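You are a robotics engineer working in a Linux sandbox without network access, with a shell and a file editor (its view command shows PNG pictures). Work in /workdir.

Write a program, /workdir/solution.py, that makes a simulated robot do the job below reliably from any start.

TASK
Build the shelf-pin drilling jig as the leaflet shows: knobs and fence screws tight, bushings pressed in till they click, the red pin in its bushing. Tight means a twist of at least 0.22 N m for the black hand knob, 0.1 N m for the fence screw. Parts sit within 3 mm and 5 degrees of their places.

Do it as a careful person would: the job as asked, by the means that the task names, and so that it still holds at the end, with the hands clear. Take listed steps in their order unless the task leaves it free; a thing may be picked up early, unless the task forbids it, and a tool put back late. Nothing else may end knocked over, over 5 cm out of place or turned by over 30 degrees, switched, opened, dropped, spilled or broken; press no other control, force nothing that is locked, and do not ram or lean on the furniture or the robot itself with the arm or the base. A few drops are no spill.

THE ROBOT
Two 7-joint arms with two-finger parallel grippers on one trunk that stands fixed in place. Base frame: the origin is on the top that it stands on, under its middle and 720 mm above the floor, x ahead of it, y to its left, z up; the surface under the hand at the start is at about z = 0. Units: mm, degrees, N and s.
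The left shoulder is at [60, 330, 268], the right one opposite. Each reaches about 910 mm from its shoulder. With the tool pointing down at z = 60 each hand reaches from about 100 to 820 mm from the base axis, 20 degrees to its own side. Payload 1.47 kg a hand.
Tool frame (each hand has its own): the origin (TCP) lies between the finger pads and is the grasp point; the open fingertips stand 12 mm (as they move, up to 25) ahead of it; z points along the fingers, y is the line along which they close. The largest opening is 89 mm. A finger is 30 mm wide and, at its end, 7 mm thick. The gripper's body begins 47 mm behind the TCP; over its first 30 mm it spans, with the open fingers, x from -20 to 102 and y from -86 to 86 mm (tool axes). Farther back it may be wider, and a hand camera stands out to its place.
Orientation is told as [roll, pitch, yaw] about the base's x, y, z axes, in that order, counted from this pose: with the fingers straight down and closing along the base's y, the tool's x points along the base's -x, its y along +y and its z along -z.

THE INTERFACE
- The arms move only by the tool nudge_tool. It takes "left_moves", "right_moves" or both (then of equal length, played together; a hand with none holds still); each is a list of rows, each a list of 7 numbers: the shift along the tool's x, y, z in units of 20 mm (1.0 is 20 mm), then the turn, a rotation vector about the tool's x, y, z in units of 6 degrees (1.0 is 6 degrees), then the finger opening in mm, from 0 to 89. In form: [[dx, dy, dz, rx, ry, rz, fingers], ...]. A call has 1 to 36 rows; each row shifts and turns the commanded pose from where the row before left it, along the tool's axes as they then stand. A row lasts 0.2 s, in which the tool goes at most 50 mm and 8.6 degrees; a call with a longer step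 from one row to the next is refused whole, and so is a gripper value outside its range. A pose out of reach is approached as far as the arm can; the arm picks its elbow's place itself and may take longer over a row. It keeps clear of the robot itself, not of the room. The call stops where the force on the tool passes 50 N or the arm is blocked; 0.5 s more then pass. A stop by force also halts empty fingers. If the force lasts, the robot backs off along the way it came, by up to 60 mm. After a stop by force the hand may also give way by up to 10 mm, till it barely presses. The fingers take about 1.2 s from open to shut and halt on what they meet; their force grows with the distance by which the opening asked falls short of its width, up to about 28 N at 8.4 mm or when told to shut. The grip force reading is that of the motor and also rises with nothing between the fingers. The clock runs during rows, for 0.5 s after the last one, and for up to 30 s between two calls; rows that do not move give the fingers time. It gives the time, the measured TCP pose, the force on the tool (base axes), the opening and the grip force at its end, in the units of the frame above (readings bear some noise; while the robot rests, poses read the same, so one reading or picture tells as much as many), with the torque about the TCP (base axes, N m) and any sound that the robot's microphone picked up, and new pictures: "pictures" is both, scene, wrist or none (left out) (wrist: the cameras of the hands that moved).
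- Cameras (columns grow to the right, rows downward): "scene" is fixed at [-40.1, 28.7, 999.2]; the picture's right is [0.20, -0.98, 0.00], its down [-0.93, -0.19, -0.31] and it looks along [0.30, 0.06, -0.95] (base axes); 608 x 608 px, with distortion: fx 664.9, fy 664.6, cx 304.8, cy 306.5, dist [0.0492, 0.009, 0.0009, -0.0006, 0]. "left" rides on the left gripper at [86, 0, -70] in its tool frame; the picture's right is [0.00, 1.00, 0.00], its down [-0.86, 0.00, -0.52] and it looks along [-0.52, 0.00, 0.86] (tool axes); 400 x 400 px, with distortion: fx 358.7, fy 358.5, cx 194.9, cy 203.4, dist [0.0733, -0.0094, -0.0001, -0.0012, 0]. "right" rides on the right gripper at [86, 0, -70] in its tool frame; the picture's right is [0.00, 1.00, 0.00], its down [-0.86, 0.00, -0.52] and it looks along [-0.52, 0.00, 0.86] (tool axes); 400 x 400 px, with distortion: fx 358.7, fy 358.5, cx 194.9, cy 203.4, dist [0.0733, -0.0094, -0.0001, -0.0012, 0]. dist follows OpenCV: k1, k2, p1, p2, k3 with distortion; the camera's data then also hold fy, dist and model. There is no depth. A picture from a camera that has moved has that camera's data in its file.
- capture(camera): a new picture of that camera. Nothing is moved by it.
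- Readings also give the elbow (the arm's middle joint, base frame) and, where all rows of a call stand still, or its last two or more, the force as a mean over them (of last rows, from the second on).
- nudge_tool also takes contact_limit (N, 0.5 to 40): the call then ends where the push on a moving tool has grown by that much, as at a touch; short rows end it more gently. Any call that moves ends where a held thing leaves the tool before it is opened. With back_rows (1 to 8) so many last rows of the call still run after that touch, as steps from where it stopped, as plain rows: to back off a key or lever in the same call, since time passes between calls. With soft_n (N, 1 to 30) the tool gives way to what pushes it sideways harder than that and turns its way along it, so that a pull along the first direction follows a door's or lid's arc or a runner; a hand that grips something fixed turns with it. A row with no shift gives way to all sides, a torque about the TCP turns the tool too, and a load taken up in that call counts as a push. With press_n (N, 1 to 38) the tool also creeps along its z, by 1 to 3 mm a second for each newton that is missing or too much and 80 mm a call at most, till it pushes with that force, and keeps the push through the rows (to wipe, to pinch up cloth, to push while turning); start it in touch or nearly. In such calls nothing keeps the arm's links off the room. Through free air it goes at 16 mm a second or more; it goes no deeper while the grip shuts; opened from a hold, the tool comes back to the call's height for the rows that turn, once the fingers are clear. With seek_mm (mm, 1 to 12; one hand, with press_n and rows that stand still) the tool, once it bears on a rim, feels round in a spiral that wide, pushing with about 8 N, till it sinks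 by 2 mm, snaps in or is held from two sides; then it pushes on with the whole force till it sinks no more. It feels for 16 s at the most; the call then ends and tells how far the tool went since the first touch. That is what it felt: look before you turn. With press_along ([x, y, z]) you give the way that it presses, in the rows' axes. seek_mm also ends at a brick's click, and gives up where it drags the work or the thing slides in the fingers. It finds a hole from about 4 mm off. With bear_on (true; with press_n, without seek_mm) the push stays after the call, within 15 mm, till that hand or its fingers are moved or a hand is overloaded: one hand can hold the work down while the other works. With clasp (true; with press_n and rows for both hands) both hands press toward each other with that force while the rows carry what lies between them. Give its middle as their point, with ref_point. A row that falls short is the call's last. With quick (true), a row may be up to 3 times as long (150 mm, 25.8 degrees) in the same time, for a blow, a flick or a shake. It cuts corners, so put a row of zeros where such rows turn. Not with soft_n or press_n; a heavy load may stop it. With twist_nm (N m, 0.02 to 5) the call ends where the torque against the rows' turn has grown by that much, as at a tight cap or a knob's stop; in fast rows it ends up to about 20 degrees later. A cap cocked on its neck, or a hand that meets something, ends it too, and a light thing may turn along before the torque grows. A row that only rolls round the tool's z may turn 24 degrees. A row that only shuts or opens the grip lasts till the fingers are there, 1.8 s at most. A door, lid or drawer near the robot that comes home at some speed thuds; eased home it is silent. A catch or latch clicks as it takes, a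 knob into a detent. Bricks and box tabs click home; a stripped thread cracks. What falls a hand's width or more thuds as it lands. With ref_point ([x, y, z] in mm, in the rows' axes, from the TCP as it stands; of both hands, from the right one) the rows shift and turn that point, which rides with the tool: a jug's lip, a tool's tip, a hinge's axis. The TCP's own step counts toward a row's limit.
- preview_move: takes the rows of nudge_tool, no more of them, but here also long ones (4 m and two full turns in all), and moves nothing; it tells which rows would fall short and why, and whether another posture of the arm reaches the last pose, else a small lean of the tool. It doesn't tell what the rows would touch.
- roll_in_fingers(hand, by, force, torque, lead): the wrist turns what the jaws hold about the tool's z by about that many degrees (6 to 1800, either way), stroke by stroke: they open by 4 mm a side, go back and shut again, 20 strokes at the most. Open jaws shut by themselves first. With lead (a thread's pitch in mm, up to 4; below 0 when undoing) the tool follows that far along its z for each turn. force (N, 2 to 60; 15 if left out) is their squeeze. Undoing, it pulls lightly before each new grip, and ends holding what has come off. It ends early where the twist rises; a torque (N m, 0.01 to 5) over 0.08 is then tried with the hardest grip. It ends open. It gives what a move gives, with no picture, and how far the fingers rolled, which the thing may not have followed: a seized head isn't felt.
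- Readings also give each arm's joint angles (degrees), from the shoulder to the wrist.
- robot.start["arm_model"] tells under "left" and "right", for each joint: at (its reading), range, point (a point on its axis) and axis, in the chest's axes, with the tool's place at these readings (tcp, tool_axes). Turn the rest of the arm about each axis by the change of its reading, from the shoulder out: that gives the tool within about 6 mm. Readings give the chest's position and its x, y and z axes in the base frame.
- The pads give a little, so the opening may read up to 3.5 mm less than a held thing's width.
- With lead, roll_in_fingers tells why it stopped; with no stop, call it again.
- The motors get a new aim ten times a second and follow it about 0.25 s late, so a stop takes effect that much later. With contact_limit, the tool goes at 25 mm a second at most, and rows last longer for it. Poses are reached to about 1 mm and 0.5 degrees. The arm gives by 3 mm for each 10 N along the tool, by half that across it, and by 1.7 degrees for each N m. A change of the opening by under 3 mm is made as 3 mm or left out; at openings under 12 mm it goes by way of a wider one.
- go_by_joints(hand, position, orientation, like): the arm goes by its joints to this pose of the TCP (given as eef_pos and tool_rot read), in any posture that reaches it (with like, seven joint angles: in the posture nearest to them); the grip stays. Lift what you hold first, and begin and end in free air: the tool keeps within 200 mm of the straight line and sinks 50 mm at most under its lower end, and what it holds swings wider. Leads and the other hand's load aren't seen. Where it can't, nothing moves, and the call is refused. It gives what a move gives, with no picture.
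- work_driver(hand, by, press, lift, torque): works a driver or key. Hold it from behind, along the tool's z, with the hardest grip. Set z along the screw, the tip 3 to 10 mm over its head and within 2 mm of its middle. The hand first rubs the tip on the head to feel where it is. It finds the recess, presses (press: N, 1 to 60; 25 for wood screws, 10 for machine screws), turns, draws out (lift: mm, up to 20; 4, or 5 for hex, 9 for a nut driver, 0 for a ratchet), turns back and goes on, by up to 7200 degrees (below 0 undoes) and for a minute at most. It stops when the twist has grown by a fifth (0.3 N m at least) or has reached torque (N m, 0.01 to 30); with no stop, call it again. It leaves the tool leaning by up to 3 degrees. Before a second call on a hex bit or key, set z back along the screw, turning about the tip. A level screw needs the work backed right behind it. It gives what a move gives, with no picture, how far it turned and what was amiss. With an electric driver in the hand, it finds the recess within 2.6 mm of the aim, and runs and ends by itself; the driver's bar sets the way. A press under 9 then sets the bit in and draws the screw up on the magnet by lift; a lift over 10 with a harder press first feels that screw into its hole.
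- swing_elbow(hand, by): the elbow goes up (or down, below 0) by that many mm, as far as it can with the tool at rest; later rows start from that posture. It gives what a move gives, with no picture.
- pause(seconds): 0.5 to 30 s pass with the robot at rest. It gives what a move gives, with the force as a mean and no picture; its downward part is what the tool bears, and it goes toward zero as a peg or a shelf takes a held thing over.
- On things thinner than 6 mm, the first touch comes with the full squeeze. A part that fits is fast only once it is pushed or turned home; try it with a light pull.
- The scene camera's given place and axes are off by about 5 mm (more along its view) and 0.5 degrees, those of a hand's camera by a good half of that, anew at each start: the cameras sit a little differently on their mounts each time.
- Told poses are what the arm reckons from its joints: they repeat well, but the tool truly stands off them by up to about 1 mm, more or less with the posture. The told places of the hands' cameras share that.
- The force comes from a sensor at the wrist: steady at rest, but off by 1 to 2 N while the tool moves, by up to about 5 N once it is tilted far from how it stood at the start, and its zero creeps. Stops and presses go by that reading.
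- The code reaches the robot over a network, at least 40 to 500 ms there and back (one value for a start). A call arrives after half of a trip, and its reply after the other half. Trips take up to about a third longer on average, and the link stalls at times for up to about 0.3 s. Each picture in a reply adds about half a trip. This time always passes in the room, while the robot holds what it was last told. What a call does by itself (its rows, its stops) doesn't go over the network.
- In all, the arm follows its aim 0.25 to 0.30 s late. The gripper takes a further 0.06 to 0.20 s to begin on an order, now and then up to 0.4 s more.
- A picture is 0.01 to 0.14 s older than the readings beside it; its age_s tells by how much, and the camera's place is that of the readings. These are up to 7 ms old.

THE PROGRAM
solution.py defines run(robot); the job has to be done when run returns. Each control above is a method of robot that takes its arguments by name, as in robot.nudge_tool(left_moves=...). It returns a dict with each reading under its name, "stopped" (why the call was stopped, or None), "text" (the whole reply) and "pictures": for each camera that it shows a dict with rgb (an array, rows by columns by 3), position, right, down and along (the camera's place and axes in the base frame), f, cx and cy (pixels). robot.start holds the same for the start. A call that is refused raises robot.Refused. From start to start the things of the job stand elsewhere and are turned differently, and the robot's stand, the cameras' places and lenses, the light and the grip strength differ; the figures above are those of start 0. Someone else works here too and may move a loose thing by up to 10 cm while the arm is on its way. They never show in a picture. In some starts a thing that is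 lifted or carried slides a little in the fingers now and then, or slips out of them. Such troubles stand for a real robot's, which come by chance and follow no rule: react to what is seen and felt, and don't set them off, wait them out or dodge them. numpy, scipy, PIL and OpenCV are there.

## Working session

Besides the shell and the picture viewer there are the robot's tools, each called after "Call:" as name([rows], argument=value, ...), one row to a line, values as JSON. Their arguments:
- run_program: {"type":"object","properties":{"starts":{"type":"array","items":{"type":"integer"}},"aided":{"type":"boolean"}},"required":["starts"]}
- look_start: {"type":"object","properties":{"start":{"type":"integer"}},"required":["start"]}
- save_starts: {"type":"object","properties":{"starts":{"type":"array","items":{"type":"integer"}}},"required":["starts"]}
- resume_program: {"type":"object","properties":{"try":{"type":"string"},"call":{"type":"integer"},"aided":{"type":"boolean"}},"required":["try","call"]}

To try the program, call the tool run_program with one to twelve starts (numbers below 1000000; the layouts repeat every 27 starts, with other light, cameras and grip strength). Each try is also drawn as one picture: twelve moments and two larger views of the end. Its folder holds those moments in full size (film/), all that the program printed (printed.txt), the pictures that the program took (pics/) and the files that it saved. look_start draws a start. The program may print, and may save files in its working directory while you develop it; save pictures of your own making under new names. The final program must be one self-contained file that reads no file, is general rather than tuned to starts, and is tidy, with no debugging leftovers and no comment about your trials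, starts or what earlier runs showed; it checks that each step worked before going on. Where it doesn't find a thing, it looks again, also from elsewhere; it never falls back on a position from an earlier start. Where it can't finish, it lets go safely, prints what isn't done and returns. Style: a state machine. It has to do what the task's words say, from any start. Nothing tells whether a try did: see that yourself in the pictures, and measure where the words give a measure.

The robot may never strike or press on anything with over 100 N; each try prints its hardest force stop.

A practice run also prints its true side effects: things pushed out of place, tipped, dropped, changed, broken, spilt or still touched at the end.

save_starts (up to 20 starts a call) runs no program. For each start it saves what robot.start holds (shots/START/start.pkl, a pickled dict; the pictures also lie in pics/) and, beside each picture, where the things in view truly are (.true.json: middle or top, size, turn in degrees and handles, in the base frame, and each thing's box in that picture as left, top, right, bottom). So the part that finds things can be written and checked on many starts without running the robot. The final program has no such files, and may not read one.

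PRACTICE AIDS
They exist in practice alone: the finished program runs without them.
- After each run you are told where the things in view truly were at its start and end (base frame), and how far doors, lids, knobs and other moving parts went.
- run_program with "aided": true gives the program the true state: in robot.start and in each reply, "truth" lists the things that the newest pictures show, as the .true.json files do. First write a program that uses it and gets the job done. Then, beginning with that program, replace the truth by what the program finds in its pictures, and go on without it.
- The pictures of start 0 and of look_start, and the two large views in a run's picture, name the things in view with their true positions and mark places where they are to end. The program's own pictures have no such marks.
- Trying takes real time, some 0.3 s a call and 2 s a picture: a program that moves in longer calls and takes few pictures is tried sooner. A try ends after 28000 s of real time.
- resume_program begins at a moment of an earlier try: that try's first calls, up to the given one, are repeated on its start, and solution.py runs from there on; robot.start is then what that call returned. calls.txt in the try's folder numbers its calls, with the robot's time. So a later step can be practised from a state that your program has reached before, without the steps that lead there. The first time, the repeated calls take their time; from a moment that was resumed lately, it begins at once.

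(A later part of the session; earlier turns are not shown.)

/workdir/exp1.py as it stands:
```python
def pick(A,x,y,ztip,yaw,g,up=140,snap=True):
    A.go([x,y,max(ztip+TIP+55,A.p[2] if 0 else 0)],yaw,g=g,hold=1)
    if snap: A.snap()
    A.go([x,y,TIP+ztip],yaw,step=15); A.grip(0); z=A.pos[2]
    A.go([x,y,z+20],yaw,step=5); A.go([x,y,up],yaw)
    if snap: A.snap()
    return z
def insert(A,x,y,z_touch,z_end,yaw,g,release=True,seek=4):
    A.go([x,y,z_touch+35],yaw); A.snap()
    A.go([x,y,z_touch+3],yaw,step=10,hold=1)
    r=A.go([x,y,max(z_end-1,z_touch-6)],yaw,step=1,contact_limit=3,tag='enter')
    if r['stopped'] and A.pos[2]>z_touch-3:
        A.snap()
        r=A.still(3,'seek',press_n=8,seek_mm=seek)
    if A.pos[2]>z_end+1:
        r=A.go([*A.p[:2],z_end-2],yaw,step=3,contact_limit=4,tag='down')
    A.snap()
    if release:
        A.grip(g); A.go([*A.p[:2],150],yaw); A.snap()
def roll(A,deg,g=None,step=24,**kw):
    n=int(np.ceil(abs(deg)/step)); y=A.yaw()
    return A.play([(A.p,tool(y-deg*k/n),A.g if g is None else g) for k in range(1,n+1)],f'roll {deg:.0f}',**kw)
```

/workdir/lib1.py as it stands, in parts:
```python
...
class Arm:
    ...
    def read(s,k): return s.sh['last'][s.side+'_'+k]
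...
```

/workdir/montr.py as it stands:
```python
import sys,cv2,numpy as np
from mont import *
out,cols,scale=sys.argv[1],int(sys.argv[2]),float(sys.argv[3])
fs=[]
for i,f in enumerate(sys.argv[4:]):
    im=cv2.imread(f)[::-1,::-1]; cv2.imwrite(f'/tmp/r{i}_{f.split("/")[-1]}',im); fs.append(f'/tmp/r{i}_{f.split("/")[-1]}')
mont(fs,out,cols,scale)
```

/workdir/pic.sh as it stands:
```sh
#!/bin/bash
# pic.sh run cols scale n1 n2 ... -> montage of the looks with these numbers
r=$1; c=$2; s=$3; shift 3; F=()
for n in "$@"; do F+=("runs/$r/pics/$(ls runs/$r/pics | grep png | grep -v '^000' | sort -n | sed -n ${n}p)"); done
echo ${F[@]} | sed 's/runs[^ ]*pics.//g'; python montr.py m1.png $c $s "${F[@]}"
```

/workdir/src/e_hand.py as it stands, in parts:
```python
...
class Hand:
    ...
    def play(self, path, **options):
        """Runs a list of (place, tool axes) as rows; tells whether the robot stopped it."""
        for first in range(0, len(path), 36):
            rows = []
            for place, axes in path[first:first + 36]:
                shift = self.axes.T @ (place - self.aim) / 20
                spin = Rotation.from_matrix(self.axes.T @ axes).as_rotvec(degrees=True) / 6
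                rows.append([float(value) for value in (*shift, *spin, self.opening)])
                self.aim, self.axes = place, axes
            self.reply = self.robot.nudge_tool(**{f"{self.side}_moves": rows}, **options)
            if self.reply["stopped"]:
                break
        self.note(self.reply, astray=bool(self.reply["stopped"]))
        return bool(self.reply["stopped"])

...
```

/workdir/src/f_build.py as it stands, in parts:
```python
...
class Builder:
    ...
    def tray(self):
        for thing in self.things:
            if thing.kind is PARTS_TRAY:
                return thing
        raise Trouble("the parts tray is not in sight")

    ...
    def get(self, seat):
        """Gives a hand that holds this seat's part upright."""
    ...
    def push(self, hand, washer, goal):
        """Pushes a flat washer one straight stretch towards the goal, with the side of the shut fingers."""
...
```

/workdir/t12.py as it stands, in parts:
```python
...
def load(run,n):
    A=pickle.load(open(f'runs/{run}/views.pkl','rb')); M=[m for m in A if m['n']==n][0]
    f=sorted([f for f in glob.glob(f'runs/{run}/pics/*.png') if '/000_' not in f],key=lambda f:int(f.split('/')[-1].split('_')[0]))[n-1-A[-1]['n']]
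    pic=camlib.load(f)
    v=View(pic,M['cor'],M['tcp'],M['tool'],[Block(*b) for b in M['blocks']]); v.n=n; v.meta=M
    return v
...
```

View /workdir/runs/072_start419/film.png

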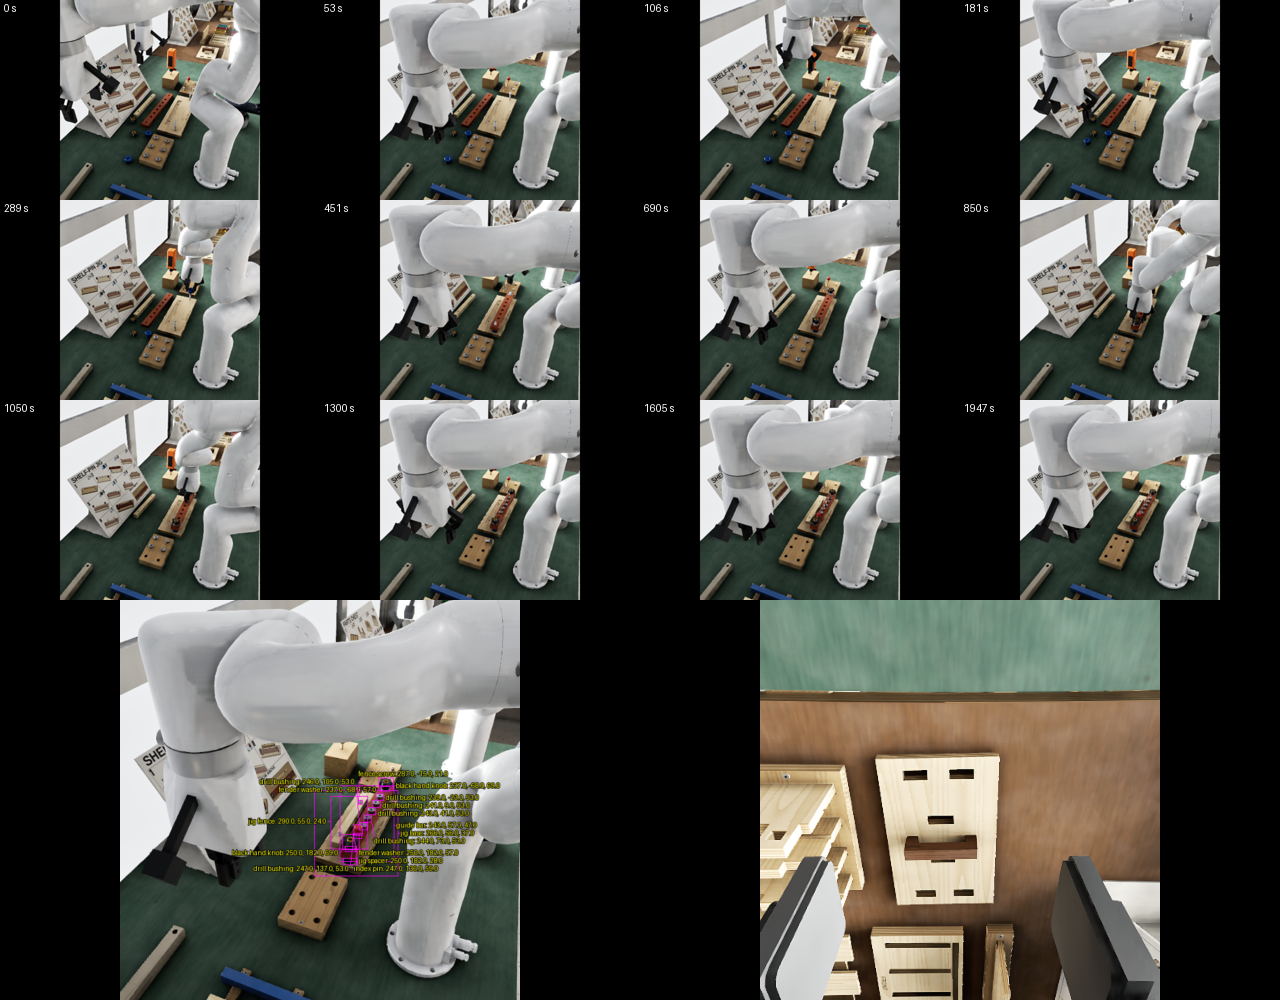

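```bash
cd /workdir; ls runs/072_start418/pics | grep png | sort -n | sed -n 50,72p | tr '\n' ' '; ./pic.sh 072_start418 4 1.0 52 54 56 58 60 62 63 64 65 66; cp m1.png m2.png; n=$(ls runs/072_start419/pics | grep png | grep -v '^000' | wc -l); ./pic.sh 072_start419 3 1.0 $((n-2)) $((n-1)) $n
```

```text
238_right.png 240_right.png 248_right.png 260_right.png 265_right.png 267_right.png 279_right.png 281_right.png 291_right.png 293_right.png 302_right.png 304_right.png 314_right.png 316_right.png 329_right.png 331_right.png 341_right.png 343_right.png 346_right.png 348_right.png 358_left.png 360_left.png 362_left.png 267_right.png 281_right.png 293_right.png 304_right.png 316_right.png 331_right.png 341_right.png 343_right.png 346_right.png 348_right.png
1091_right.png 1099_right.png 1110_right.png
```

View /workdir/m2.png

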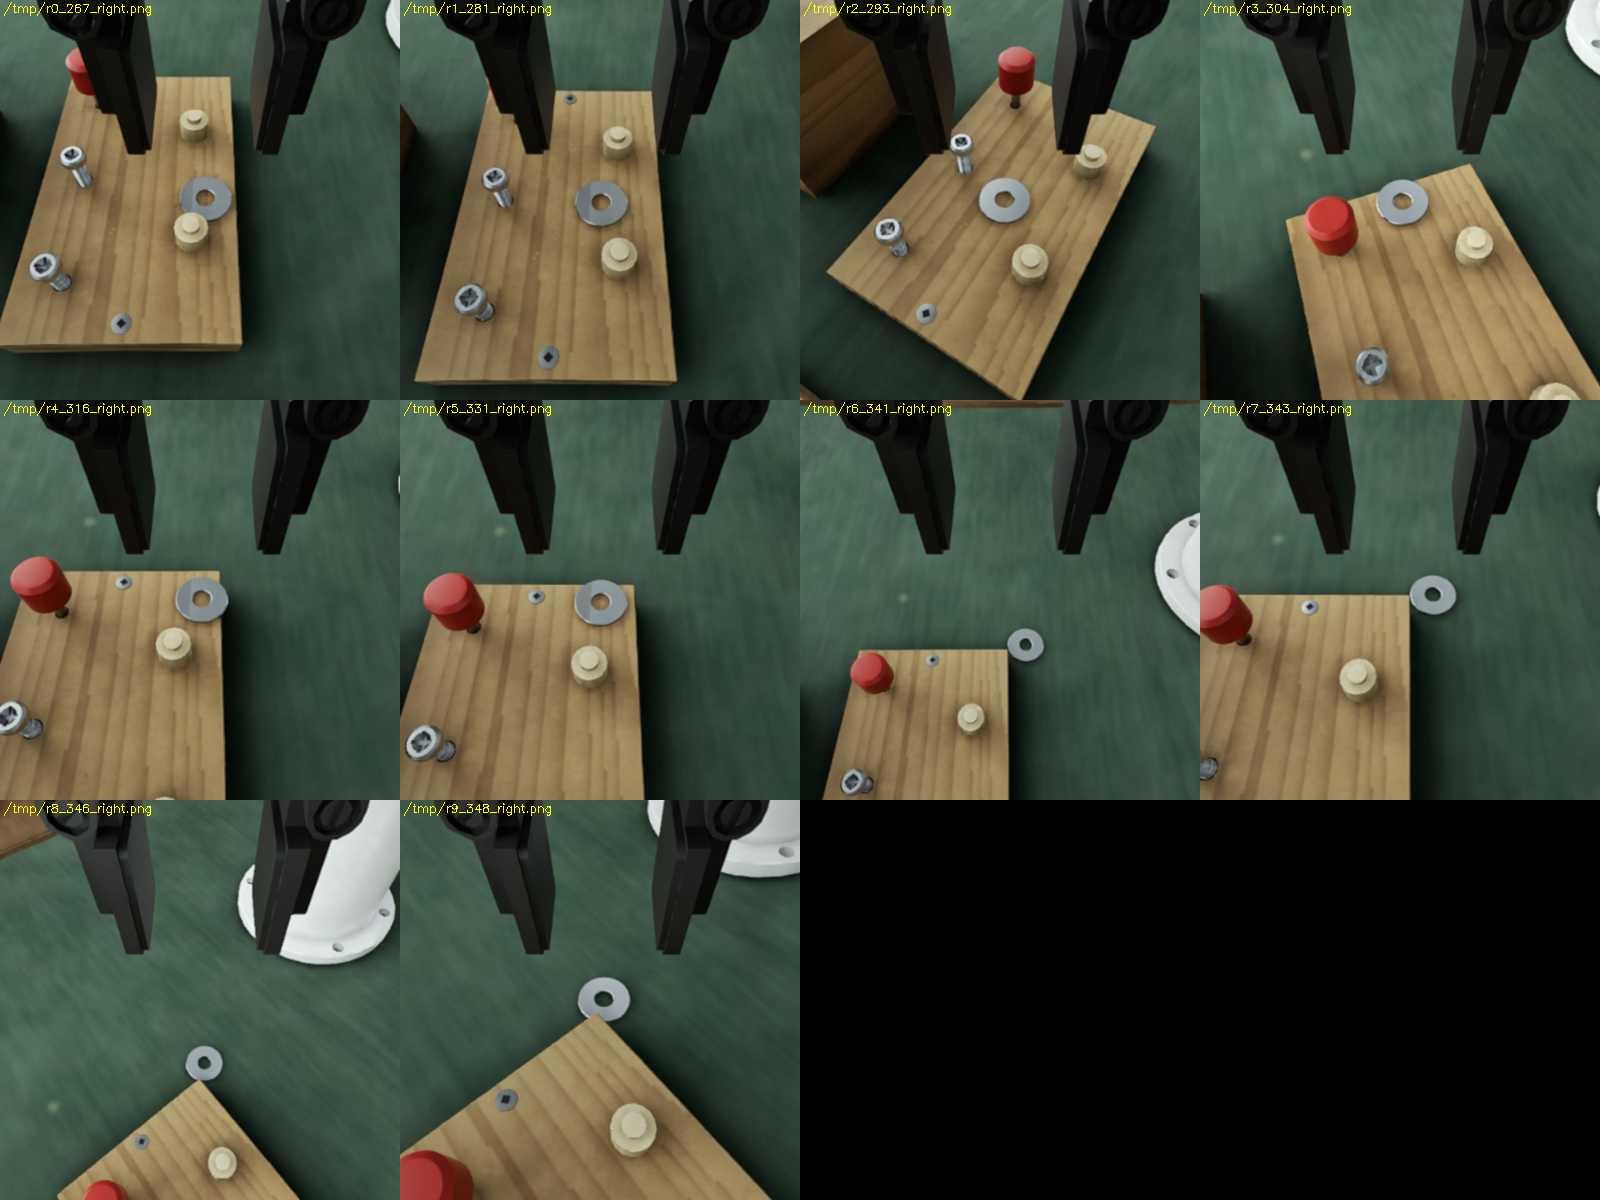

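View /workdir/m1.png

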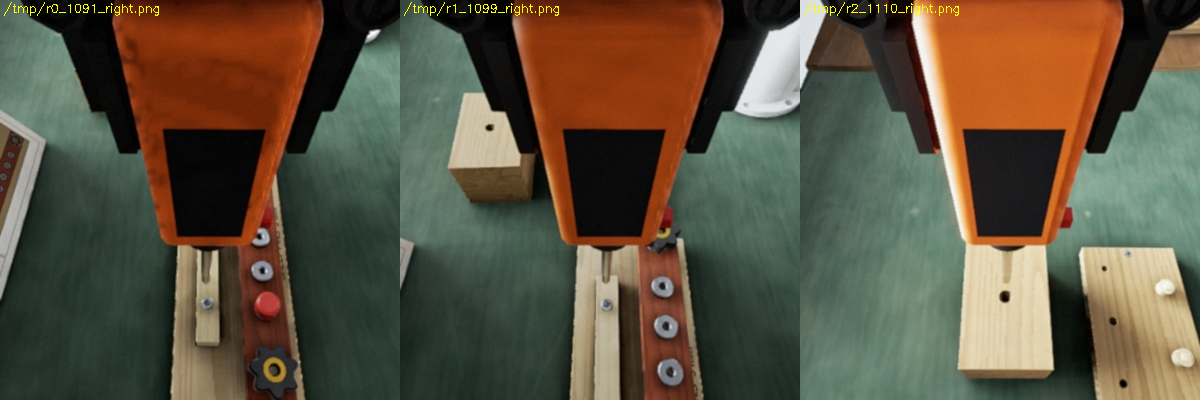

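```bash
cd /workdir; diff <(cat src_bak_1545/f_build.py) src/f_build.py | grep -n -i -E "inward|behind" ; grep -h "slipped" runs/*/printed.txt | sed 's/.*: the//' | sort | uniq -c; grep -l "washer has slipped" runs/*/printed.txt; ls runs | tail -45 | tr '\n' ' '; grep -n -A60 "== fit washer 1" runs/070_start407/trace.txt | cut -c1-150 | head -70
```

```text
52:<             if inward < 7.5 and abs(aside) < 4:
54:>             if inward < 8 and abs(aside) < 4:
61:<                            for place, behind in ((washer.pose, 23), (end, 19)))
63:>                            for place, behind in ((washer.pose, 23), (end, 18)))
      4  bushing has slipped (put)
     16  bushing has slipped from the fingers
      1  fence has slipped (put (12, 10, 0, 160))
      3  fence has slipped (put (25, 0, 0, 160))
      1  fence has slipped (put (35, 0, 8, 160))
      1  fence has slipped (put (45, 0, 3, 160))
      1  fence has slipped (put (62, 0, -4, 160))
      1  fence has slipped (put (70, 0, 0, 60))
      7  fence has slipped from the fingers
      2  guide bar has slipped (put (35, 0, 0, 160))
      1  guide bar has slipped (put (5, 0, 3, 160))
      1  guide bar has slipped (put (70, 10, 0, 160))
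      2  guide bar has slipped from the fingers
      2  knob has slipped (put)
      8  knob has slipped from the fingers
      1  pin has slipped (put)
      3  pin has slipped from the fingers
      1  screw has slipped (put)
      6  screw has slipped from the fingers
      3  spacer has slipped (put)
     20  spacer has slipped from the fingers
059_start247 059_start290 059_start291 059_start292 059_start293 059_start294 059_start295 059_start296 060_start293 061_start293 062_start293 063_start291 064_start295 065_start295 066_start293 067_start293 068_start300 068_start307 068_start314 069_start314 070_start400 070_start401 070_start402 070_start403 070_start404 070_start405 070_start406 070_start407 070_start408 070_start409 070_start410 070_start411 071_start409 072_start412 072_start413 072_start414 072_start415 072_start416 072_start417 072_start418 072_start419 072_start420 072_start421 072_start422 072_start423 202:== fit washer 1 call 144 t 313.9
203-#145 319 l travel.move [298.1 541.1 319.1] [-0.2 0.2 -89.7] F[-0.1 0.0 0.0] Tz-0.01 w 45.6 J[29 -44 -34]  
204-#146 321 l unwind.take_posture [298.3 540.8 319.1] [-0.3 0.2 -89.7] F[-0.2 0.0 0.1] Tz0.00 w 45.6 J[10 -36 -23]  
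205-#147 325 r travel.move [253.8 -225.7 160.1] [0.0 0.1 -100.0] F[0.0 0.1 0.0] Tz0.00 w 33.5 J[17 12 10]  
206-   look 43
207-#149 327 r travel.move [254.2 -225.3 105.0] [0.0 0.1 -100.0] F[0.0 0.4 0.1] Tz0.00 w 33.5 J[18 13 12]  
208-   look 44
209-   fit parts tray/examine [43, 44] [278.55 -196.10 -0.10 18.00] d [-0.30 0.21 0.06] 0.62
210-   find washer [43, 44] [253.4 -225.7 0.0 30.0] 0.90*1.00
211-#151 330 r settle.move [254.2 -225.0 64.7] [0.0 0.1 -100.0] F[0.2 0.0 -0.1] Tz-0.01 w 33.5 J[19 14 14]  
212-#152 332 r pinch.slide [254.0 -224.9 50.1] [0.0 0.1 -100.0] F[0.0 0.1 0.1] Tz0.00 w 33.5 J[19 15 14]  
213-#153 334 r pinch.grip [253.9 -224.9 50.1] [0.2 -0.3 -100.0] F[0.1 0.1 0.0] Tz-0.01 w 23.6 J[18 15 14]  
214-#154 336 r lift.slide [254.7 -224.3 75.7] [0.2 -0.3 -100.0] F[0.1 0.1 -0.1] Tz-0.01 w 23.6 J[19 14 13]  
215-#155 339 r travel.move [247.0 -64.4 160.1] [0.0 0.3 -90.9] F[0.1 0.2 -0.1] Tz-0.01 w 23.6 J[24 30 17]  
216-   look 45
217-   fit sight_jig [45] [269.47 58.90 -0.18 18.00] d [-0.70 -0.52 0.45] 0.88
218-   fit sight_jig [45] [269.89 59.29 -0.38 18.00] d [0.42 0.39 -0.20] 1.00
219-   fit held [45] [246.52 -64.74 9.10 139.90] d [0.24 -0.00 0.00] 0.70
220-   fit held [45] [246.52 -64.74 9.10 139.90] d [0.24 -0.00 0.00] 0.70
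221-   fit held [45] [246.28 -64.74 9.10 132.00] d [0.00 0.00 0.00] 0.00
222-#157 342 r settle.move [247.5 -65.5 106.7] [-0.2 0.1 -90.4] F[0.1 0.2 0.4] Tz-0.01 w 23.6 J[23 33 16]  
223-#158 343 r insert.settle [247.5 -65.3 105.7] [-0.2 0.1 -91.0] F[0.1 0.2 0.0] Tz0.00 w 23.6 J[23 33 16]  
224-#159 348 r insert.slide [247.1 -64.8 89.8] [-0.2 0.1 -90.9] F[-0.1 0.1 0.0] Tz0.00 w 23.6 J[22 34 15]  
225-#160 350 r insert.slide [247.8 -64.7 81.3] [-0.2 0.1 -90.9] F[-0.2 0.2 0.6] Tz0.00 w 23.6 J[22 35 14]  STOP stopped in row 5 (right hand): the for
226-#161 351 r let_go.grip [247.8 -64.6 81.3] [-0.2 0.1 -90.9] F[0.0 0.3 0.3] Tz0.00 w 32.5 J[22 35 14]  
227-#162 353 r let_go.slide [247.6 -64.5 102.0] [-0.2 0.1 -90.9] F[0.3 0.1 -0.4] Tz-0.01 w 32.5 J[23 33 16]  
228-#163 354 r let_go.slide [247.2 -64.8 159.7] [0.3 -0.2 -90.8] F[0.0 -0.1 0.2] Tz-0.01 w 32.5 J[24 30 16]  
229-#164 356 r travel.move [247.2 -64.8 159.5] [0.1 -0.3 -90.3] F[0.1 0.1 -0.1] Tz-0.01 w 32.5 J[24 30 16]  
230-   look 46
231-   fit sight_jig [46] [269.31 58.84 -0.12 18.00] d [-0.58 -0.45 0.26] 0.92
232-   fit sight_jig [46] [269.80 59.24 -0.34 18.00] d [0.49 0.40 -0.22] 0.99
233-   fit washer/is_seen_on [46] [247.29 -65.47 -0.34 58.00] d [0.23 0.15 0.00] 1.00
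234-== fit washer 2 call 165 t 355.5
235-#166 359 r travel.move [258.0 -183.6 159.8] [0.1 0.3 -90.3] F[0.2 0.1 0.0] Tz0.00 w 32.5 J[22 14 12]  
236-   look 47
237-#168 361 r travel.move [257.5 -184.1 94.7] [-0.4 -0.3 -89.8] F[0.2 0.0 0.1] Tz0.00 w 32.5 J[23 17 14]  
238-   look 48
239-   fit parts tray/examine [47, 48] [278.61 -196.16 -0.08 18.00] d [0.05 -0.07 0.02] 0.63
240-   find washer [47, 48] [257.1 -184.5 0.0 20.0] 0.75*0.96
241-#170 364 r travel.move [233.1 -186.7 93.5] [-0.1 -0.1 -102.0] F[0.0 0.1 0.0] Tz0.00 w 0.0 J[23 21 19]  
242-#171 366 r settle.move [234.0 -186.3 58.3] [0.0 -0.1 -101.9] F[0.2 -0.1 0.0] Tz0.00 w 0.0 J[23 23 21]  
243-#172 367 r push.settle [234.0 -186.5 58.3] [0.0 -0.1 -102.5] F[0.1 0.1 0.1] Tz0.00 w 0.0 J[23 23 21]  
244-#173 372 r push.slide [234.2 -186.4 42.5] [0.0 0.0 -102.5] F[0.4 0.2 0.4] Tz-0.01 w 0.0 J[23 24 22]  STOP stopped in row 19 (right hand): the forc
245-#174 374 r fetch_washer.push [258.1 -192.2 42.7] [-0.1 -0.1 -102.5] F[0.1 -0.1 0.0] Tz0.00 w 0.0 J[18 22 18]  
246-#175 376 r fetch_washer.push [256.7 -192.0 48.5] [0.0 0.0 -102.5] F[0.3 0.1 0.1] Tz0.00 w 0.0 J[19 22 18]  
247-#176 378 r push.slide [256.3 -191.7 92.9] [0.2 0.1 -102.5] F[0.1 0.2 -0.1] Tz0.00 w 0.0 J[20 20 17]  
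248-#177 380 r travel.move [278.5 -188.8 159.6] [0.0 0.3 -89.9] F[0.1 0.0 0.0] Tz0.00 w 34.0 J[20 13 10]  
249-   look 49
250-#179 382 r travel.move [277.8 -188.5 95.4] [0.1 -0.2 -89.9] F[0.1 0.2 0.0] Tz0.00 w 34.0 J[20 15 11]  
251-   look 50
252-   fit parts tray/examine [49, 50] [279.46 -195.97 -1.16 18.00] d [0.86 0.20 -1.08] 0.35
253-   find washer [49, 50] [277.0 -187.9 0.0 20.0] 0.92*1.00
254-#181 387 r travel.move [283.3 -164.9 93.9] [0.1 0.0 -3.6] F[0.1 0.0 0.1] Tz-0.01 w 0.0 J[40 -4 -2]  
255-#182 389 r settle.move [282.8 -164.8 58.1] [0.1 0.0 -3.6] F[0.0 -0.1 0.2] Tz0.00 w 0.0 J[40 -4 -2]  
256-#183 393 r push.slide [283.6 -164.0 42.6] [0.1 0.0 -3.6] F[-0.3 -0.2 0.8] Tz-0.01 w 0.0 J[40 -4 -2]  STOP stopped in row 18 (right hand): the forc
257-#184 399 r fetch_washer.push [278.7 -239.5 42.4] [0.2 0.0 -3.6] F[-1.3 1.8 3.9] Tz0.00 w 0.0 J[31 -12 -9]  
258-#185 401 r fetch_washer.push [278.4 -237.0 48.3] [0.1 -0.1 -3.6] F[0.1 -0.3 0.0] Tz-0.01 w 0.0 J[31 -11 -9]  
259-#186 403 r push.slide [278.2 -237.5 92.5] [0.1 -0.1 -3.6] F[-0.2 -0.2 0.0] Tz-0.01 w 0.0 J[31 -10 -9]  
260-#187 407 r travel.move [274.0 -258.0 160.1] [0.1 -0.3 -109.9] F[0.1 -0.1 -0.2] Tz0.00 w 34.0 J[6 13 11]  
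261-   look 51
262-#189 409 r travel.move [273.4 -258.1 94.9] [-0.2 0.2 -109.8] F[0.2 -0.3 0.0] Tz0.00 w 34.0 J[7 15 14]  
```

```bash
cd /workdir; cat > t50.py <<'E'
import re,glob,numpy as np
def nums(s): return [float(x) for x in s.split()]
for f in sorted(glob.glob('runs/0[4-7]*/trace.txt')):
    L=open(f).read().splitlines(); prev=None; push=[]; tray=None; out=[]
    for l in L:
        if l.startswith('=='): prev=None; push=[]
        m=re.search(r'fit parts tray/examine \[.*?\] \[(.*?)\] d \[.*?\] (\S+)',l)
        if m and float(m[2])>0.6: tray=nums(m[1])
        m=re.search(r'(fetch_washer\.push|push\.slide) \[(.*?)\] \[(.*?)\] F\[(.*?)\]',l)
        if m: push.append((m[1],nums(m[2]),nums(m[3]),nums(m[4])))
        m=re.search(r'find washer \[.*?\] \[(.*?)\]',l)
        if m:
            w=nums(m[1])
            if prev and len(push)>=3 and tray:
                a=np.array(push[0][1][:2]); b=np.array(push[1][1][:2]); d=(b-a)/np.linalg.norm(b-a)
                yaw=np.radians(push[1][2][2]); e=np.array([-np.sin(yaw),np.cos(yaw)]); e*=np.sign(e@d)
                h=np.radians(tray[2]); R=np.array([[np.cos(h),-np.sin(h)],[np.sin(h),np.cos(h)]])
                def ia(p):
                    q=(np.array(p[:2])-tray[:2])@R; u=q[0]+45; v=72.5-abs(q[1]); return (u+v)/2**.5,(u-v)/2**.5
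                i0,a0=ia(prev); i1,a1=ia(w); ie,ae=ia(b+19*e)
                if ie<12 or i1<12: print(f[5:17],'from %5.1f %5.1f'%(i0,a0),'fingers+19 %5.1f %5.1f'%(ie,ae),'washer %5.1f %5.1f'%(i1,a1),'gap %.1f'%((np.array(w[:2])-b)@e),'len %.0f'%np.linalg.norm(b-a),'z %.1f'%push[1][1][2],'top',w[3],'F',push[1][3])
            prev=w; push=[]
E
python t50.py
```

```text
045_start167 from  18.1   4.8 fingers+19   7.6  -0.3 washer   7.0  -0.1 gap 19.5 len 16 z 42.1 top 20.0 F [2.4, 0.2, 2.6]
045_start170 from  18.8   0.7 fingers+19   6.5   9.1 washer   6.9  -0.3 gap 19.2 len 16 z 42.7 top 20.0 F [0.9, 1.3, 3.2]
045_start175 from  21.1   0.2 fingers+19   6.2   9.5 washer   7.2  -0.1 gap 17.9 len 19 z 42.5 top 20.0 F [1.4, 1.2, 3.2]
045_start175 from  19.4   3.8 fingers+19   4.9   4.6 washer   6.3   0.3 gap 18.7 len 18 z 42.7 top 20.0 F [2.3, -0.6, 3.8]
048_start163 from  22.7  -8.0 fingers+19   9.0   3.2 washer  18.1   4.1 gap 17.2 len 18 z 42.8 top 20.0 F [0.7, 0.4, 0.1]
048_start163 from  18.3   4.3 fingers+19   6.1   0.2 washer   7.2  -0.0 gap 18.0 len 17 z 42.8 top 20.0 F [2.6, 1.0, 2.9]
048_start168 from  23.0 -10.0 fingers+19   8.0   1.5 washer  18.5   3.7 gap 16.9 len 20 z 42.4 top 20.0 F [0.0, -0.4, 1.0]
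048_start168 from  18.8   3.9 fingers+19   4.5   4.6 washer   7.3   0.7 gap 17.4 len 17 z 42.7 top 20.0 F [2.5, 0.2, 3.4]
048_start169 from  34.4  19.4 fingers+19  11.9   1.3 washer  20.1  -2.6 gap 17.8 len 30 z 42.4 top 20.0 F [1.5, -2.0, 3.7]
048_start169 from  20.1  -2.6 fingers+19   9.4   0.1 washer  17.7   2.4 gap 18.0 len 10 z 42.4 top 20.0 F [-2.0, 0.6, 4.4]
048_start169 from  17.7   2.2 fingers+19   3.7   3.5 washer   5.8  -0.3 gap 17.7 len 17 z 42.3 top 20.0 F [1.9, 0.5, 3.1]
048_start171 from  21.1  -0.4 fingers+19   7.0   9.1 washer   7.4  -0.9 gap 18.2 len 18 z 42.7 top 20.0 F [1.6, 1.0, 3.3]
048_start171 from  17.7   1.0 fingers+19   5.3   9.5 washer   7.3   0.1 gap 17.7 len 15 z 42.7 top 20.0 F [1.2, 1.1, 2.9]
048_start174 from  18.7  -2.2 fingers+19   9.6   1.3 washer  17.7   3.0 gap 18.8 len 10 z 42.4 top 20.0 F [0.4, 0.8, 1.4]
048_start174 from  17.5   2.9 fingers+19   6.0   3.7 washer   6.6   0.2 gap 19.2 len 16 z 42.5 top 20.0 F [2.0, 0.3, 3.6]
049_start191 from  36.0  22.2 fingers+19  11.9   0.8 washer  18.7  -4.9 gap 20.0 len 36 z 42.3 top 20.0 F [1.5, -1.5, 4.3]
049_start191 from  17.2   3.0 fingers+19   5.5   4.9 washer   7.0   0.5 gap 18.7 len 15 z 42.3 top 20.0 F [1.6, 1.3, 3.9]
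049_start192 from  15.6   0.5 fingers+19   6.1   7.2 washer   7.0   0.0 gap 18.5 len 13 z 42.4 top 20.0 F [1.0, 0.0, 2.9]
049_start192 from  23.7  -9.8 fingers+19  10.7  -0.3 washer  19.1   4.4 gap 19.6 len 19 z 42.1 top 20.0 F [-1.5, 1.2, 2.7]
049_start192 from  19.1   4.5 fingers+19   6.1  -0.8 washer   6.8   0.1 gap 18.1 len 18 z 42.4 top 20.0 F [0.8, -0.9, 3.8]
049_start199 from  17.4   1.1 fingers+19   5.1   8.7 washer   6.5   0.1 gap 18.4 len 15 z 42.5 top 20.0 F [1.6, 0.6, 3.1]
049_start204 from  20.1  -4.3 fingers+19  10.1  -0.3 washer  18.4   2.2 gap 18.6 len 12 z 42.5 top 20.0 F [0.5, 0.7, 0.1]
049_start204 from  18.5   2.0 fingers+19   5.4   6.8 washer   6.4   0.1 gap 19.2 len 18 z 42.7 top 20.0 F [2.1, 1.1, 3.2]
049_start206 from  21.4   1.3 fingers+19   4.6   8.2 washer   6.6   0.6 gap 17.7 len 19 z 42.5 top 20.0 F [1.4, 0.7, 2.5]
049_start206 from  18.6  -0.1 fingers+19   5.7   9.2 washer   7.2  -0.4 gap 17.5 len 16 z 42.3 top 20.0 F [0.7, 0.7, 2.4]
059_start290 from  23.4  11.4 fingers+19  12.0   9.6 washer  17.2   4.3 gap 19.7 len 15 z 42.2 top 20.0 F [1.5, -0.9, 3.9]
059_start290 from  17.4   4.6 fingers+19   7.4   1.7 washer   7.0   0.3 gap 19.8 len 15 z 42.1 top 20.0 F [1.3, 0.8, 3.7]
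059_start291 from  17.7   2.2 fingers+19   6.4   4.6 washer   7.8   0.1 gap 18.5 len 16 z 42.6 top 20.0 F [1.8, 0.7, 3.0]
059_start291 from   7.9   0.4 fingers+19   7.3   9.3 washer   7.9   0.3 gap 18.8 len 5 z 42.3 top 20.0 F [1.2, 0.7, 2.9]
059_start291 from   7.9   0.1 fingers+19   6.6   9.0 washer   7.9   0.3 gap 18.9 len 5 z 42.5 top 20.0 F [1.5, 0.4, 3.1]
059_start291 from   7.7   0.5 fingers+19   6.0   9.6 washer   7.9   0.2 gap 18.8 len 5 z 42.2 top 20.0 F [1.7, -0.2, 3.1]
059_start291 from   8.0  -0.2 fingers+19   6.8   8.8 washer   7.9  -0.0 gap 18.7 len 5 z 42.4 top 20.0 F [1.8, 0.0, 3.3]
059_start291 from   7.9   0.3 fingers+19   7.2   9.3 washer   7.8   0.3 gap 18.4 len 6 z 42.5 top 20.0 F [0.7, 0.8, 3.2]
059_start291 from   7.9  -0.1 fingers+19   6.0   8.8 washer   7.8  -0.0 gap 18.5 len 6 z 42.6 top 20.0 F [1.4, 0.6, 3.0]
059_start291 from   7.7   0.2 fingers+19   7.0   8.5 washer   6.9   0.2 gap 18.7 len 6 z 42.3 top 20.0 F [1.0, 0.4, 3.2]
059_start292 from  20.9   1.9 fingers+19   6.3   9.0 washer   8.0  -0.5 gap 18.5 len 17 z 42.6 top 20.0 F [2.5, 2.0, 4.8]
059_start292 from   8.0  -0.5 fingers+19   4.6  -0.8 washer  10.4  -0.3 gap 24.4 len 2 z 40.9 top 20.0 F [0.2, 0.2, 0.0]
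059_start292 from  13.7   2.2 fingers+19   5.1   3.7 washer   7.5  -0.4 gap 18.1 len 11 z 42.6 top 20.0 F [2.2, 0.5, 2.7]
059_start293 from  23.5  -9.7 fingers+19   9.8  -1.6 washer  17.7   2.9 gap 19.7 len 18 z 42.4 top 20.0 F [-1.5, 1.2, 3.8]
059_start293 from  17.7   3.0 fingers+19   6.2   4.0 washer   7.4   0.7 gap 18.6 len 14 z 42.5 top 20.0 F [1.5, 0.4, 2.3]
059_start294 from  17.4   3.5 fingers+19   5.8   3.1 washer   6.7  -1.0 gap 19.3 len 16 z 41.9 top 20.0 F [1.6, 0.8, 4.3]
059_start294 from  16.7   5.2 fingers+19   7.1   0.2 washer   7.1   1.0 gap 18.7 len 16 z 42.1 top 20.0 F [1.7, 0.3, 3.9]
059_start295 from  19.2  -5.0 fingers+19  11.2   1.2 washer  17.9   2.1 gap 18.6 len 11 z 42.4 top 20.0 F [-1.8, 1.5, 3.7]
059_start295 from  17.9   2.0 fingers+19   5.8   8.0 washer   6.3   0.2 gap 19.9 len 17 z 42.5 top 20.0 F [1.8, 0.9, 3.0]
059_start296 from  18.8   4.0 fingers+19   5.8   3.8 washer   7.5  -0.2 gap 18.6 len 17 z 42.4 top 20.0 F [2.1, 1.7, 3.8]
070_start400 from  20.5   1.1 fingers+19   4.8   8.0 washer   6.1  -0.5 gap 18.5 len 18 z 42.7 top 20.0 F [1.5, 1.1, 3.2]
070_start401 from  18.1   2.8 fingers+19   5.5   4.0 washer   7.4   0.7 gap 18.1 len 14 z 42.2 top 20.0 F [2.5, -0.3, 3.5]
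070_start402 from  21.8  -0.2 fingers+19   9.1   8.2 washer   7.8  -0.1 gap 20.2 len 18 z 42.5 top 20.0 F [1.5, 3.5, 5.4]
070_start402 from   7.8  -0.0 fingers+19   9.3   8.1 washer   7.3  -0.2 gap 20.7 len 4 z 42.4 top 20.0 F [1.4, 2.2, 3.9]
070_start402 from  19.6  -3.1 fingers+19  10.7   0.0 washer  17.8   2.9 gap 19.5 len 10 z 42.3 top 20.0 F [-2.8, 1.2, 3.9]
070_start402 from  17.9   2.7 fingers+19   7.3   4.5 washer   7.8   0.9 gap 19.4 len 15 z 42.5 top 20.0 F [3.0, 1.2, 4.6]
070_start402 from   7.9   1.1 fingers+19   7.9   0.3 washer   7.3   0.8 gap 19.4 len 5 z 42.7 top 20.0 F [2.2, 1.2, 5.0]
070_start403 from  19.0   3.2 fingers+19   5.1   5.1 washer   7.7   1.3 gap 17.4 len 16 z 42.1 top 20.0 F [1.7, 0.3, 2.7]
070_start403 from   7.5   1.3 fingers+19   7.0   1.4 washer   7.5   1.4 gap 18.6 len 4 z 42.2 top 20.0 F [2.6, -1.2, 4.2]
070_start404 from  37.5  23.6 fingers+19  11.3  -1.4 washer  18.9  -5.4 gap 18.0 len 39 z 42.5 top 20.0 F [2.4, -1.4, 3.7]
070_start404 from  17.7   3.7 fingers+19   4.9   2.9 washer   6.4   0.8 gap 18.1 len 16 z 42.5 top 20.0 F [2.2, 0.9, 3.0]
070_start406 from  18.8   5.2 fingers+19   6.6  -0.1 washer   7.6   1.2 gap 17.6 len 17 z 42.4 top 20.0 F [1.6, 1.0, 2.9]
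070_start406 from   7.7   1.5 fingers+19   6.8  -0.2 washer   7.5   1.1 gap 17.6 len 5 z 42.6 top 20.0 F [1.6, -0.4, 2.1]
070_start407 from  35.9  20.9 fingers+19  12.0   0.0 washer  18.5  -5.1 gap 19.4 len 36 z 42.4 top 20.0 F [1.7, -1.0, 3.5]
070_start407 from  17.8   2.2 fingers+19   6.6   7.1 washer   7.7   0.0 gap 19.3 len 15 z 42.6 top 20.0 F [1.9, 0.2, 3.3]
070_start407 from   7.8  -0.1 fingers+19   7.6   8.5 washer   7.7   0.0 gap 19.1 len 5 z 42.2 top 20.0 F [1.6, 0.7, 3.2]
070_start407 from   7.7   0.1 fingers+19   8.4   8.1 washer   7.6   0.1 gap 19.8 len 4 z 42.4 top 20.0 F [1.7, 0.7, 2.8]
070_start407 from   7.6  -0.2 fingers+19   7.5   7.8 washer   7.6   0.0 gap 19.6 len 5 z 42.4 top 20.0 F [1.6, 0.3, 3.0]
070_start407 from   7.7   0.3 fingers+19   7.8   9.0 washer   7.6   0.1 gap 19.1 len 5 z 42.3 top 20.0 F [1.6, 0.6, 3.1]
070_start407 from   7.7   0.2 fingers+19   7.1   8.4 washer   7.7  -0.1 gap 19.0 len 5 z 42.5 top 20.0 F [2.2, 0.2, 2.8]
070_start407 from   7.8  -0.3 fingers+19   7.9   7.5 washer   7.7   0.0 gap 18.8 len 6 z 42.4 top 20.0 F [1.4, 0.9, 3.2]
070_start407 from   7.7   0.0 fingers+19   7.3   8.1 washer   7.8  -0.5 gap 18.4 len 6 z 42.7 top 20.0 F [1.8, 0.8, 3.0]
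070_start407 from   7.2  -0.3 fingers+19  17.3   3.3 washer   7.8   0.7 gap 9.2 len 12 z 44.5 top 20.0 F [0.5, 0.0, 0.8]
070_start407 from   7.8   0.6 fingers+19   8.3   0.2 washer   7.9   0.7 gap 19.3 len 4 z 42.5 top 20.0 F [2.3, 0.3, 3.1]
070_start407 from   8.0   0.8 fingers+19   7.6   0.3 washer   7.7   0.3 gap 19.0 len 6 z 42.5 top 20.0 F [2.3, 0.6, 3.3]
070_start407 from   7.5   0.1 fingers+19   7.0   3.7 washer   7.6   0.3 gap 19.2 len 4 z 42.3 top 20.0 F [2.0, 0.9, 3.2]
070_start407 from   7.7   0.3 fingers+19   6.8   4.7 washer   7.6   0.3 gap 19.2 len 5 z 42.4 top 20.0 F [2.1, 0.3, 3.2]
070_start407 from   7.5   0.5 fingers+19   5.5   8.5 washer   7.0   0.6 gap 18.9 len 6 z 42.3 top 20.0 F [2.0, 0.2, 3.3]
070_start408 from  16.2   2.2 fingers+19   5.5   3.8 washer   6.8   0.5 gap 18.4 len 14 z 42.2 top 20.0 F [1.8, 0.4, 3.3]
070_start408 from  20.6  -0.3 fingers+19   6.2   7.7 washer   7.0  -0.5 gap 18.1 len 18 z 42.4 top 20.0 F [1.3, 1.3, 2.9]
070_start410 from  19.7  -6.0 fingers+19  10.2   0.9 washer  18.2   3.4 gap 19.4 len 14 z 42.2 top 20.0 F [-1.6, 0.4, 3.3]
070_start410 from  18.5   3.6 fingers+19   6.2   4.2 washer   7.3   0.8 gap 18.8 len 17 z 42.5 top 20.0 F [1.2, 0.7, 3.4]
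070_start411 from  23.6 -10.0 fingers+19   9.4  -1.2 washer  18.8   2.6 gap 18.6 len 18 z 42.2 top 20.0 F [-2.6, 1.4, 4.2]
070_start411 from  18.7   2.8 fingers+19   3.9   3.2 washer   6.1   0.3 gap 17.5 len 17 z 42.1 top 20.0 F [1.8, 0.6, 3.0]
```

```bash
cd /workdir; cp solution.py final_072.py; awk '$2>1080' runs/072_start418/calls.txt | tr '\n' ';' | sed 's/nudge_tool/n/g; s/capture/CAP/g'; echo; python - <<'E'
import json,glob
for f in sorted(glob.glob('/workdir/runs/072_start418/pics/*.json'),key=lambda f:int(f.split('/')[-1].split('_')[0]))[-14:]:
    d=json.load(open(f)); print(f.split('/')[-1],d.get('position'),d.get('right'))
E
cat > solution.py <<'E'
import numpy as np
def run(robot):
    r=robot.start
    for k in r:
        if k.startswith(('left','right')): print(k,r[k])
    print(r['text'][:600])
    print(robot.preview_move(left_moves=[[0,0,-2,0,0,0,30]]*4)['text'][:900])
E
```

```text
544 1080.4 s n;545 1080.5 s CAP;546 1082.5 s n;547 1082.7 s CAP;548 1086.5 s n;549 1086.7 s CAP;550 1089.7 s n;551 1089.9 s CAP;552 1093.1 s n;553 1093.2 s CAP;554 1117.2 s n;555 1121.2 s n;556 1123.4 s go_by_joints;557 1126.5 s n;558 1126.7 s CAP;559 1133.7 s n;560 1133.9 s CAP;561 1135.9 s n;562 1136.0 s CAP;563 1138.0 s n;564 1138.2 s CAP;565 1140.8 s n;566 1141.0 s CAP;567 1142.7 s n;568 1142.9 s CAP;569 1146.7 s n;570 1146.8 s CAP;571 1149.9 s n;572 1150.1 s CAP;573 1153.3 s n;574 1153.4 s CAP;575 1156.2 s n;576 1157.5 s go_by_joints;577 1159.9 s n;578 1160.0 s CAP;579 1162.6 s n;580 1162.8 s CAP;581 1164.8 s n;582 1164.9 s CAP;583 1168.7 s n;584 1168.9 s CAP;585 1171.9 s n;586 1172.1 s CAP;587 1175.5 s n;588 1175.7 s CAP;589 1199.6 s n;590 1201.0 s go_by_joints;591 1207.3 s n;592 1208.8 s n;593 1210.1 s n;594 1211.3 s n;595 1212.6 s n;596 1213.9 s n;
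616_left.json [302.1, 489.3, 389.0] [1.0, 0.0008, 0.0031]
618_left.json [353.5, 568.6, 388.7] [1.0, 0.0006, -0.0049]
620_left.json [402.3, 487.8, 389.6] [1.0, -0.0009, 0.0023]
622_left.json [401.8, 277.8, 389.7] [1.0, -0.0006, 0.002]
624_left.json [331.3, 278.5, 389.2] [1.0, -0.0006, -0.006]
626_left.json [236.9, 150.3, 389.2] [-0.0035, -1.0, 0.0005]
629_left.json [347.9, 434.5, 389.0] [0.3417, -0.9399, -0.0001]
631_left.json [60.2, 636.7, 388.4] [1.0, 0.0012, -0.0022]
635_right.json [329.3, -291.5, 388.7] [1.0, -0.0023, -0.004]
637_right.json [279.1, -72.2, 389.5] [1.0, 0.0037, 0.0015]
639_right.json [380.5, -42.3, 388.4] [1.0, -0.0041, -0.0035]
641_right.json [235.6, -149.6, 388.1] [0.0034, -1.0, 0.0017]
643_right.json [348.4, -434.5, 386.8] [-0.3397, -0.9406, -0.0007]
645_right.json [59.5, -635.9, 387.8] [-1.0, 0.0038, 0.0034]
```

Call:
resume_program(try="072_start418", call=596)

```text
start 418: the program ran to its end; ended at 1214 s after 1 calls; force stops 0; side effects: none; picture: runs/073_start418/film.png
truly, at the start (base frame, mm): jig base middle [270.0, 60.0, 37.0], turned -90.0 degrees; guide bar middle [372.0, 91.0, 9.0], turned -93.0 degrees; jig fence middle [439.0, 29.0, 10.0], turned -87.0 degrees; jig spacer middle [443.0, 169.0, 10.0], turned -77.0 degrees; fender washer middle [248.0, -184.0, 19.0], turned -92.0 degrees; jig spacer middle [378.0, 269.0, 10.0], turned -63.0 degrees; fender washer middle [261.0, -240.0, 24.0], turned -87.0 degrees; index pin middle [306.0, -245.0, 26.0], turned -90.0 degrees; drill bushing middle [254.0, 365.0, 21.0], turned -90.0 degrees; drill bushing middle [254.0, 315.0, 21.0], turned -90.0 degrees; drill bushing middle [254.0, 265.0, 21.0], turned -90.0 degrees; drill bushing middle [306.0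, 365.0, 21.0], turned -90.0 degrees; drill bushing middle [306.0, 315.0, 21.0], turned -90.0 degrees; drill bushing middle [306.0, 265.0, 21.0], turned -90.0 degrees; black hand knob middle [454.0, 254.0, 11.0], turned -112.0 degrees; fence screw middle [306.0, -145.0, 21.0], turned -90.0 degrees
truly, at the end (base frame, mm): jig base middle [271.0, 60.0, 37.0], turned -90.0 degrees; guide bar middle [249.0, 60.0, 47.0], turned -90.0 degrees; jig fence middle [439.0, 29.0, 10.0], turned -87.0 degrees; jig spacer middle [247.0, -65.0, 28.0], turned -64.0 degrees; fender washer middle [247.0, -64.0, 57.0], turned -63.0 degrees; drill bushing middle [254.0, 315.0, 21.0], turned -90.0 degrees; drill bushing middle [254.0, 265.0, 21.0], turned -90.0 degrees; drill bushing middle [306.0, 365.0, 21.0], turned -90.0 degrees; drill bushing middle [306.0, 315.0, 21.0], turned -90.0 degrees; black hand knob middle [454.0, 254.0, 11.0], turned -112.0 degrees; fence screw middle [306.0, -145.0, 21.0], turned -90.0 degrees; black hand knob middle [444.0, 357.0, 11.0], turned -102.0 degrees; orange electric screwdriver middle [404.0, -202.0, 159.0], turned -90.0 degrees; chest side middle [114.0, -661.0, 70.0], turned -90.0 degrees; chest top middle [287.0, -740.0, 21.0], turned -89.0 degrees
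left_eef_pos [151.2, -230.5, 200.5]
left_tool_rot [0.0, 0.3, -109.8]
left_contact_force [0.7, 0.4, 1.1]
left_wrist_torque [-0.08, 0.1, 0.01]
left_gripper_width 33.5
left_finger_force 0.0
left_joint angles [51.0, 24.0, 35.8, 94.9, -15.3, 66.3, 161.0]
left_elbow [134.9, 187.9, 518.0]
left hand out of reach, approached as far as the arm can row 1 (row 1: the arm would meet the other arm; short by 40.0 mm and 0.0 degrees)
right_eef_pos [299.3, -538.8, 319.4]
right_tool_rot [0.1, -0.5, -90.2]
right_contact_force [-0.8, -0.1, 0.4]
right_wrist_torque [0.0, -0.12, 0.0]
right_gripper_width 88.8
right_finger_force 0.0
right_joint angles [9.4, -41.9, -35.1, 130.0, -23.1, 86.4, -106.5]
right_elbow [-97.0, -386.8, 515.0]
left joints allow a turn about the tool's z of [0.0, 0.0]
time_s: 1213.9
left_eef_pos: [151.2, -230.5, 200.5]
left_tool_rot: [0.0, 0.3, -109.8]
left_contact_force: [0.7, 0.4, 1.1]
left_wrist_torque: [-0.08, 0.1, 0.01]
left_gripper_width: 33.5
left_finger_force: 0.0
left_joint angles: [51.0, 24.0, 35.8, 94.9, -15.3, 66.3, 161.0]
left_elbow: [134.9, 187.9, 518.0]
left hand out of reach, approached as far as the arm can: row 1 (row 1: the arm would meet the other arm; short by 40.0 mm and 0.0 degrees)
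right_eef_pos: [299.3, -538.8, 319.4]
right_tool_rot: [0.1, -0.5, -90.2]
right_contact_force: [-0.8, -0.1, 0.4]
right_wrist_torque: [0.0, -0.12, 0.0]
righ
left hand would fall short: row 1, 2, 3, 4 (row 1: the arm would meet the other arm; short by 40.0 mm and 0.0 degrees; another posture of the arm reaches the last pose)
```

```bash
cd /workdir; for f in e1 e2 e3 e4 e5 e6 x1 x2 x3 x4 x5 exp1; do echo "--- $f $(wc -l < $f.py) $(grep -c -i washer $f.py)"; done; grep -il "washer" e?.py x?.py exp1.py | while read f; do echo "=== $f"; grep -n -i -E "tilt|pitch|lean|press" $f | cut -c1-200 | head -12; done; grep -il -E "tilt.*pinch|pinch.*tilt|try.*tilt" runs/0[0-2]*/printed.txt | head
```

```text
--- e1 255 4
--- e2 10 0
--- e3 24 0
--- e4 180 1
--- e5 172 2
--- e6 384 12
--- x1 23 0
--- x2 37 1
--- x3 20 0
--- x4 19 0
--- x5 25 0
--- exp1 22 0
=== e1.py
33:('press_n=6, seek_mm=3), lost=True)','press_n=6, seek_mm=3), astray=True)'),
173:(('    def fit_part(self, seat):','    def press('),'''    def set_on(self, seat):
199:        self.confirm(seat, abs(self.press(self.set_on(seat), seat, 0)[0] - seat.top) < 2.5)
202:(('    def press(','    def tighten_knob('),'''    def press(self, hand, seat, force):
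203:        """Touches a part with the shut fingers, and presses on it; gives its height and whether it clicked."""
216:        """Drops a bushing into its hole and presses it home till it clicks."""
217:        height, clicked = self.press(self.set_on(seat), seat, 36)
226:('''        height = self.press(hand, seat, 0)
228:        if abs(height - KNOB_TOP) > 1.5:''','''        if abs(self.press(hand, seat, 0)[0] - KNOB_TOP) > 1.5:'''),
254:s=s.replace("if not n.endswith(('find','<listcomp>','leaning_washer')):","if n=='fit_jig': n=fr.f_back.f_code.co_name\n        if not n.endswith(('find','<listcomp>','leaning_washer')):")
=== e4.py
156:            hand.note(self.robot.work_driver(hand=hand.side, by=3600, press=12, lift=4, torque=0.3), astray=True)
=== e5.py
47:# tilts at which it can lie, and how much of its top end is left free when it is picked up lying.
48:Body = namedtuple("Body", "colour cylinders tilts free")
60:LEANING_WASHER = WASHER._replace(name="leaning washer", outlines=[circle(11.7, STEEL, 0.3, tilt=29)], tops=(25.4,))
73:    If it has fallen, its top leans towards its heading by `tilt`.
76:    def __init__(self, kind, pose, score=1.0, share=1.0, tilt=0):
77:        self.kind, self.pose, self.score, self.share, self.tilt = kind, np.array(pose, float), score, share, tilt
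85:        return turn(self.pose[2]) @ turn(self.tilt, "y")
98:        if self.tilt:
99:            x, y, half = abs(turn(self.tilt, "y")) @ (x, y, height / 2)
120:def fallen(kind, x, y, height, heading, tilt):
122:    top = np.array([x, y, height]) + (turn(heading) @ turn(tilt, "y"))[:, 2] * kind.size[2] / 2
123:    return Thing(kind, (*top[:2], heading, top[2]), tilt=tilt)
=== e6.py
24:('if thing.tilt > 15 and thing.score > 0.45)','if thing.score > 0.45)'),
32:# its heading less the tool's yaw, the hand's place and yaw when it took the thing, and its tilt.
33:Load = namedtuple("Load", "kind width offset skew origin yaw tilt", defaults=[0])
105:        lying = [thing for thing in strays if thing.tilt][:max(1, count - len(found))]
121:        return any(apart(thing.middle, other.middle) < 6 and (thing.tilt > 0) == (other.tilt > 0) for other in self.doubted)
145:        if thing.tilt and thing.is_round:
147:        if thing.tilt:
176:        if thing.tilt:
190:            elif hand.load.tilt > 70:
192:            elif hand.load.tilt:
216:    def lift(self, hand, thing, tilt):
221:        hand.load = Load(kind, float(hand.width), offset, thing.pose[2] - hand.yaw, hand.tcp, hand.yaw, tilt)
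=== x2.py
31:            if t.get('tilt',0)>8 and 'driver' not in t['name']:
```

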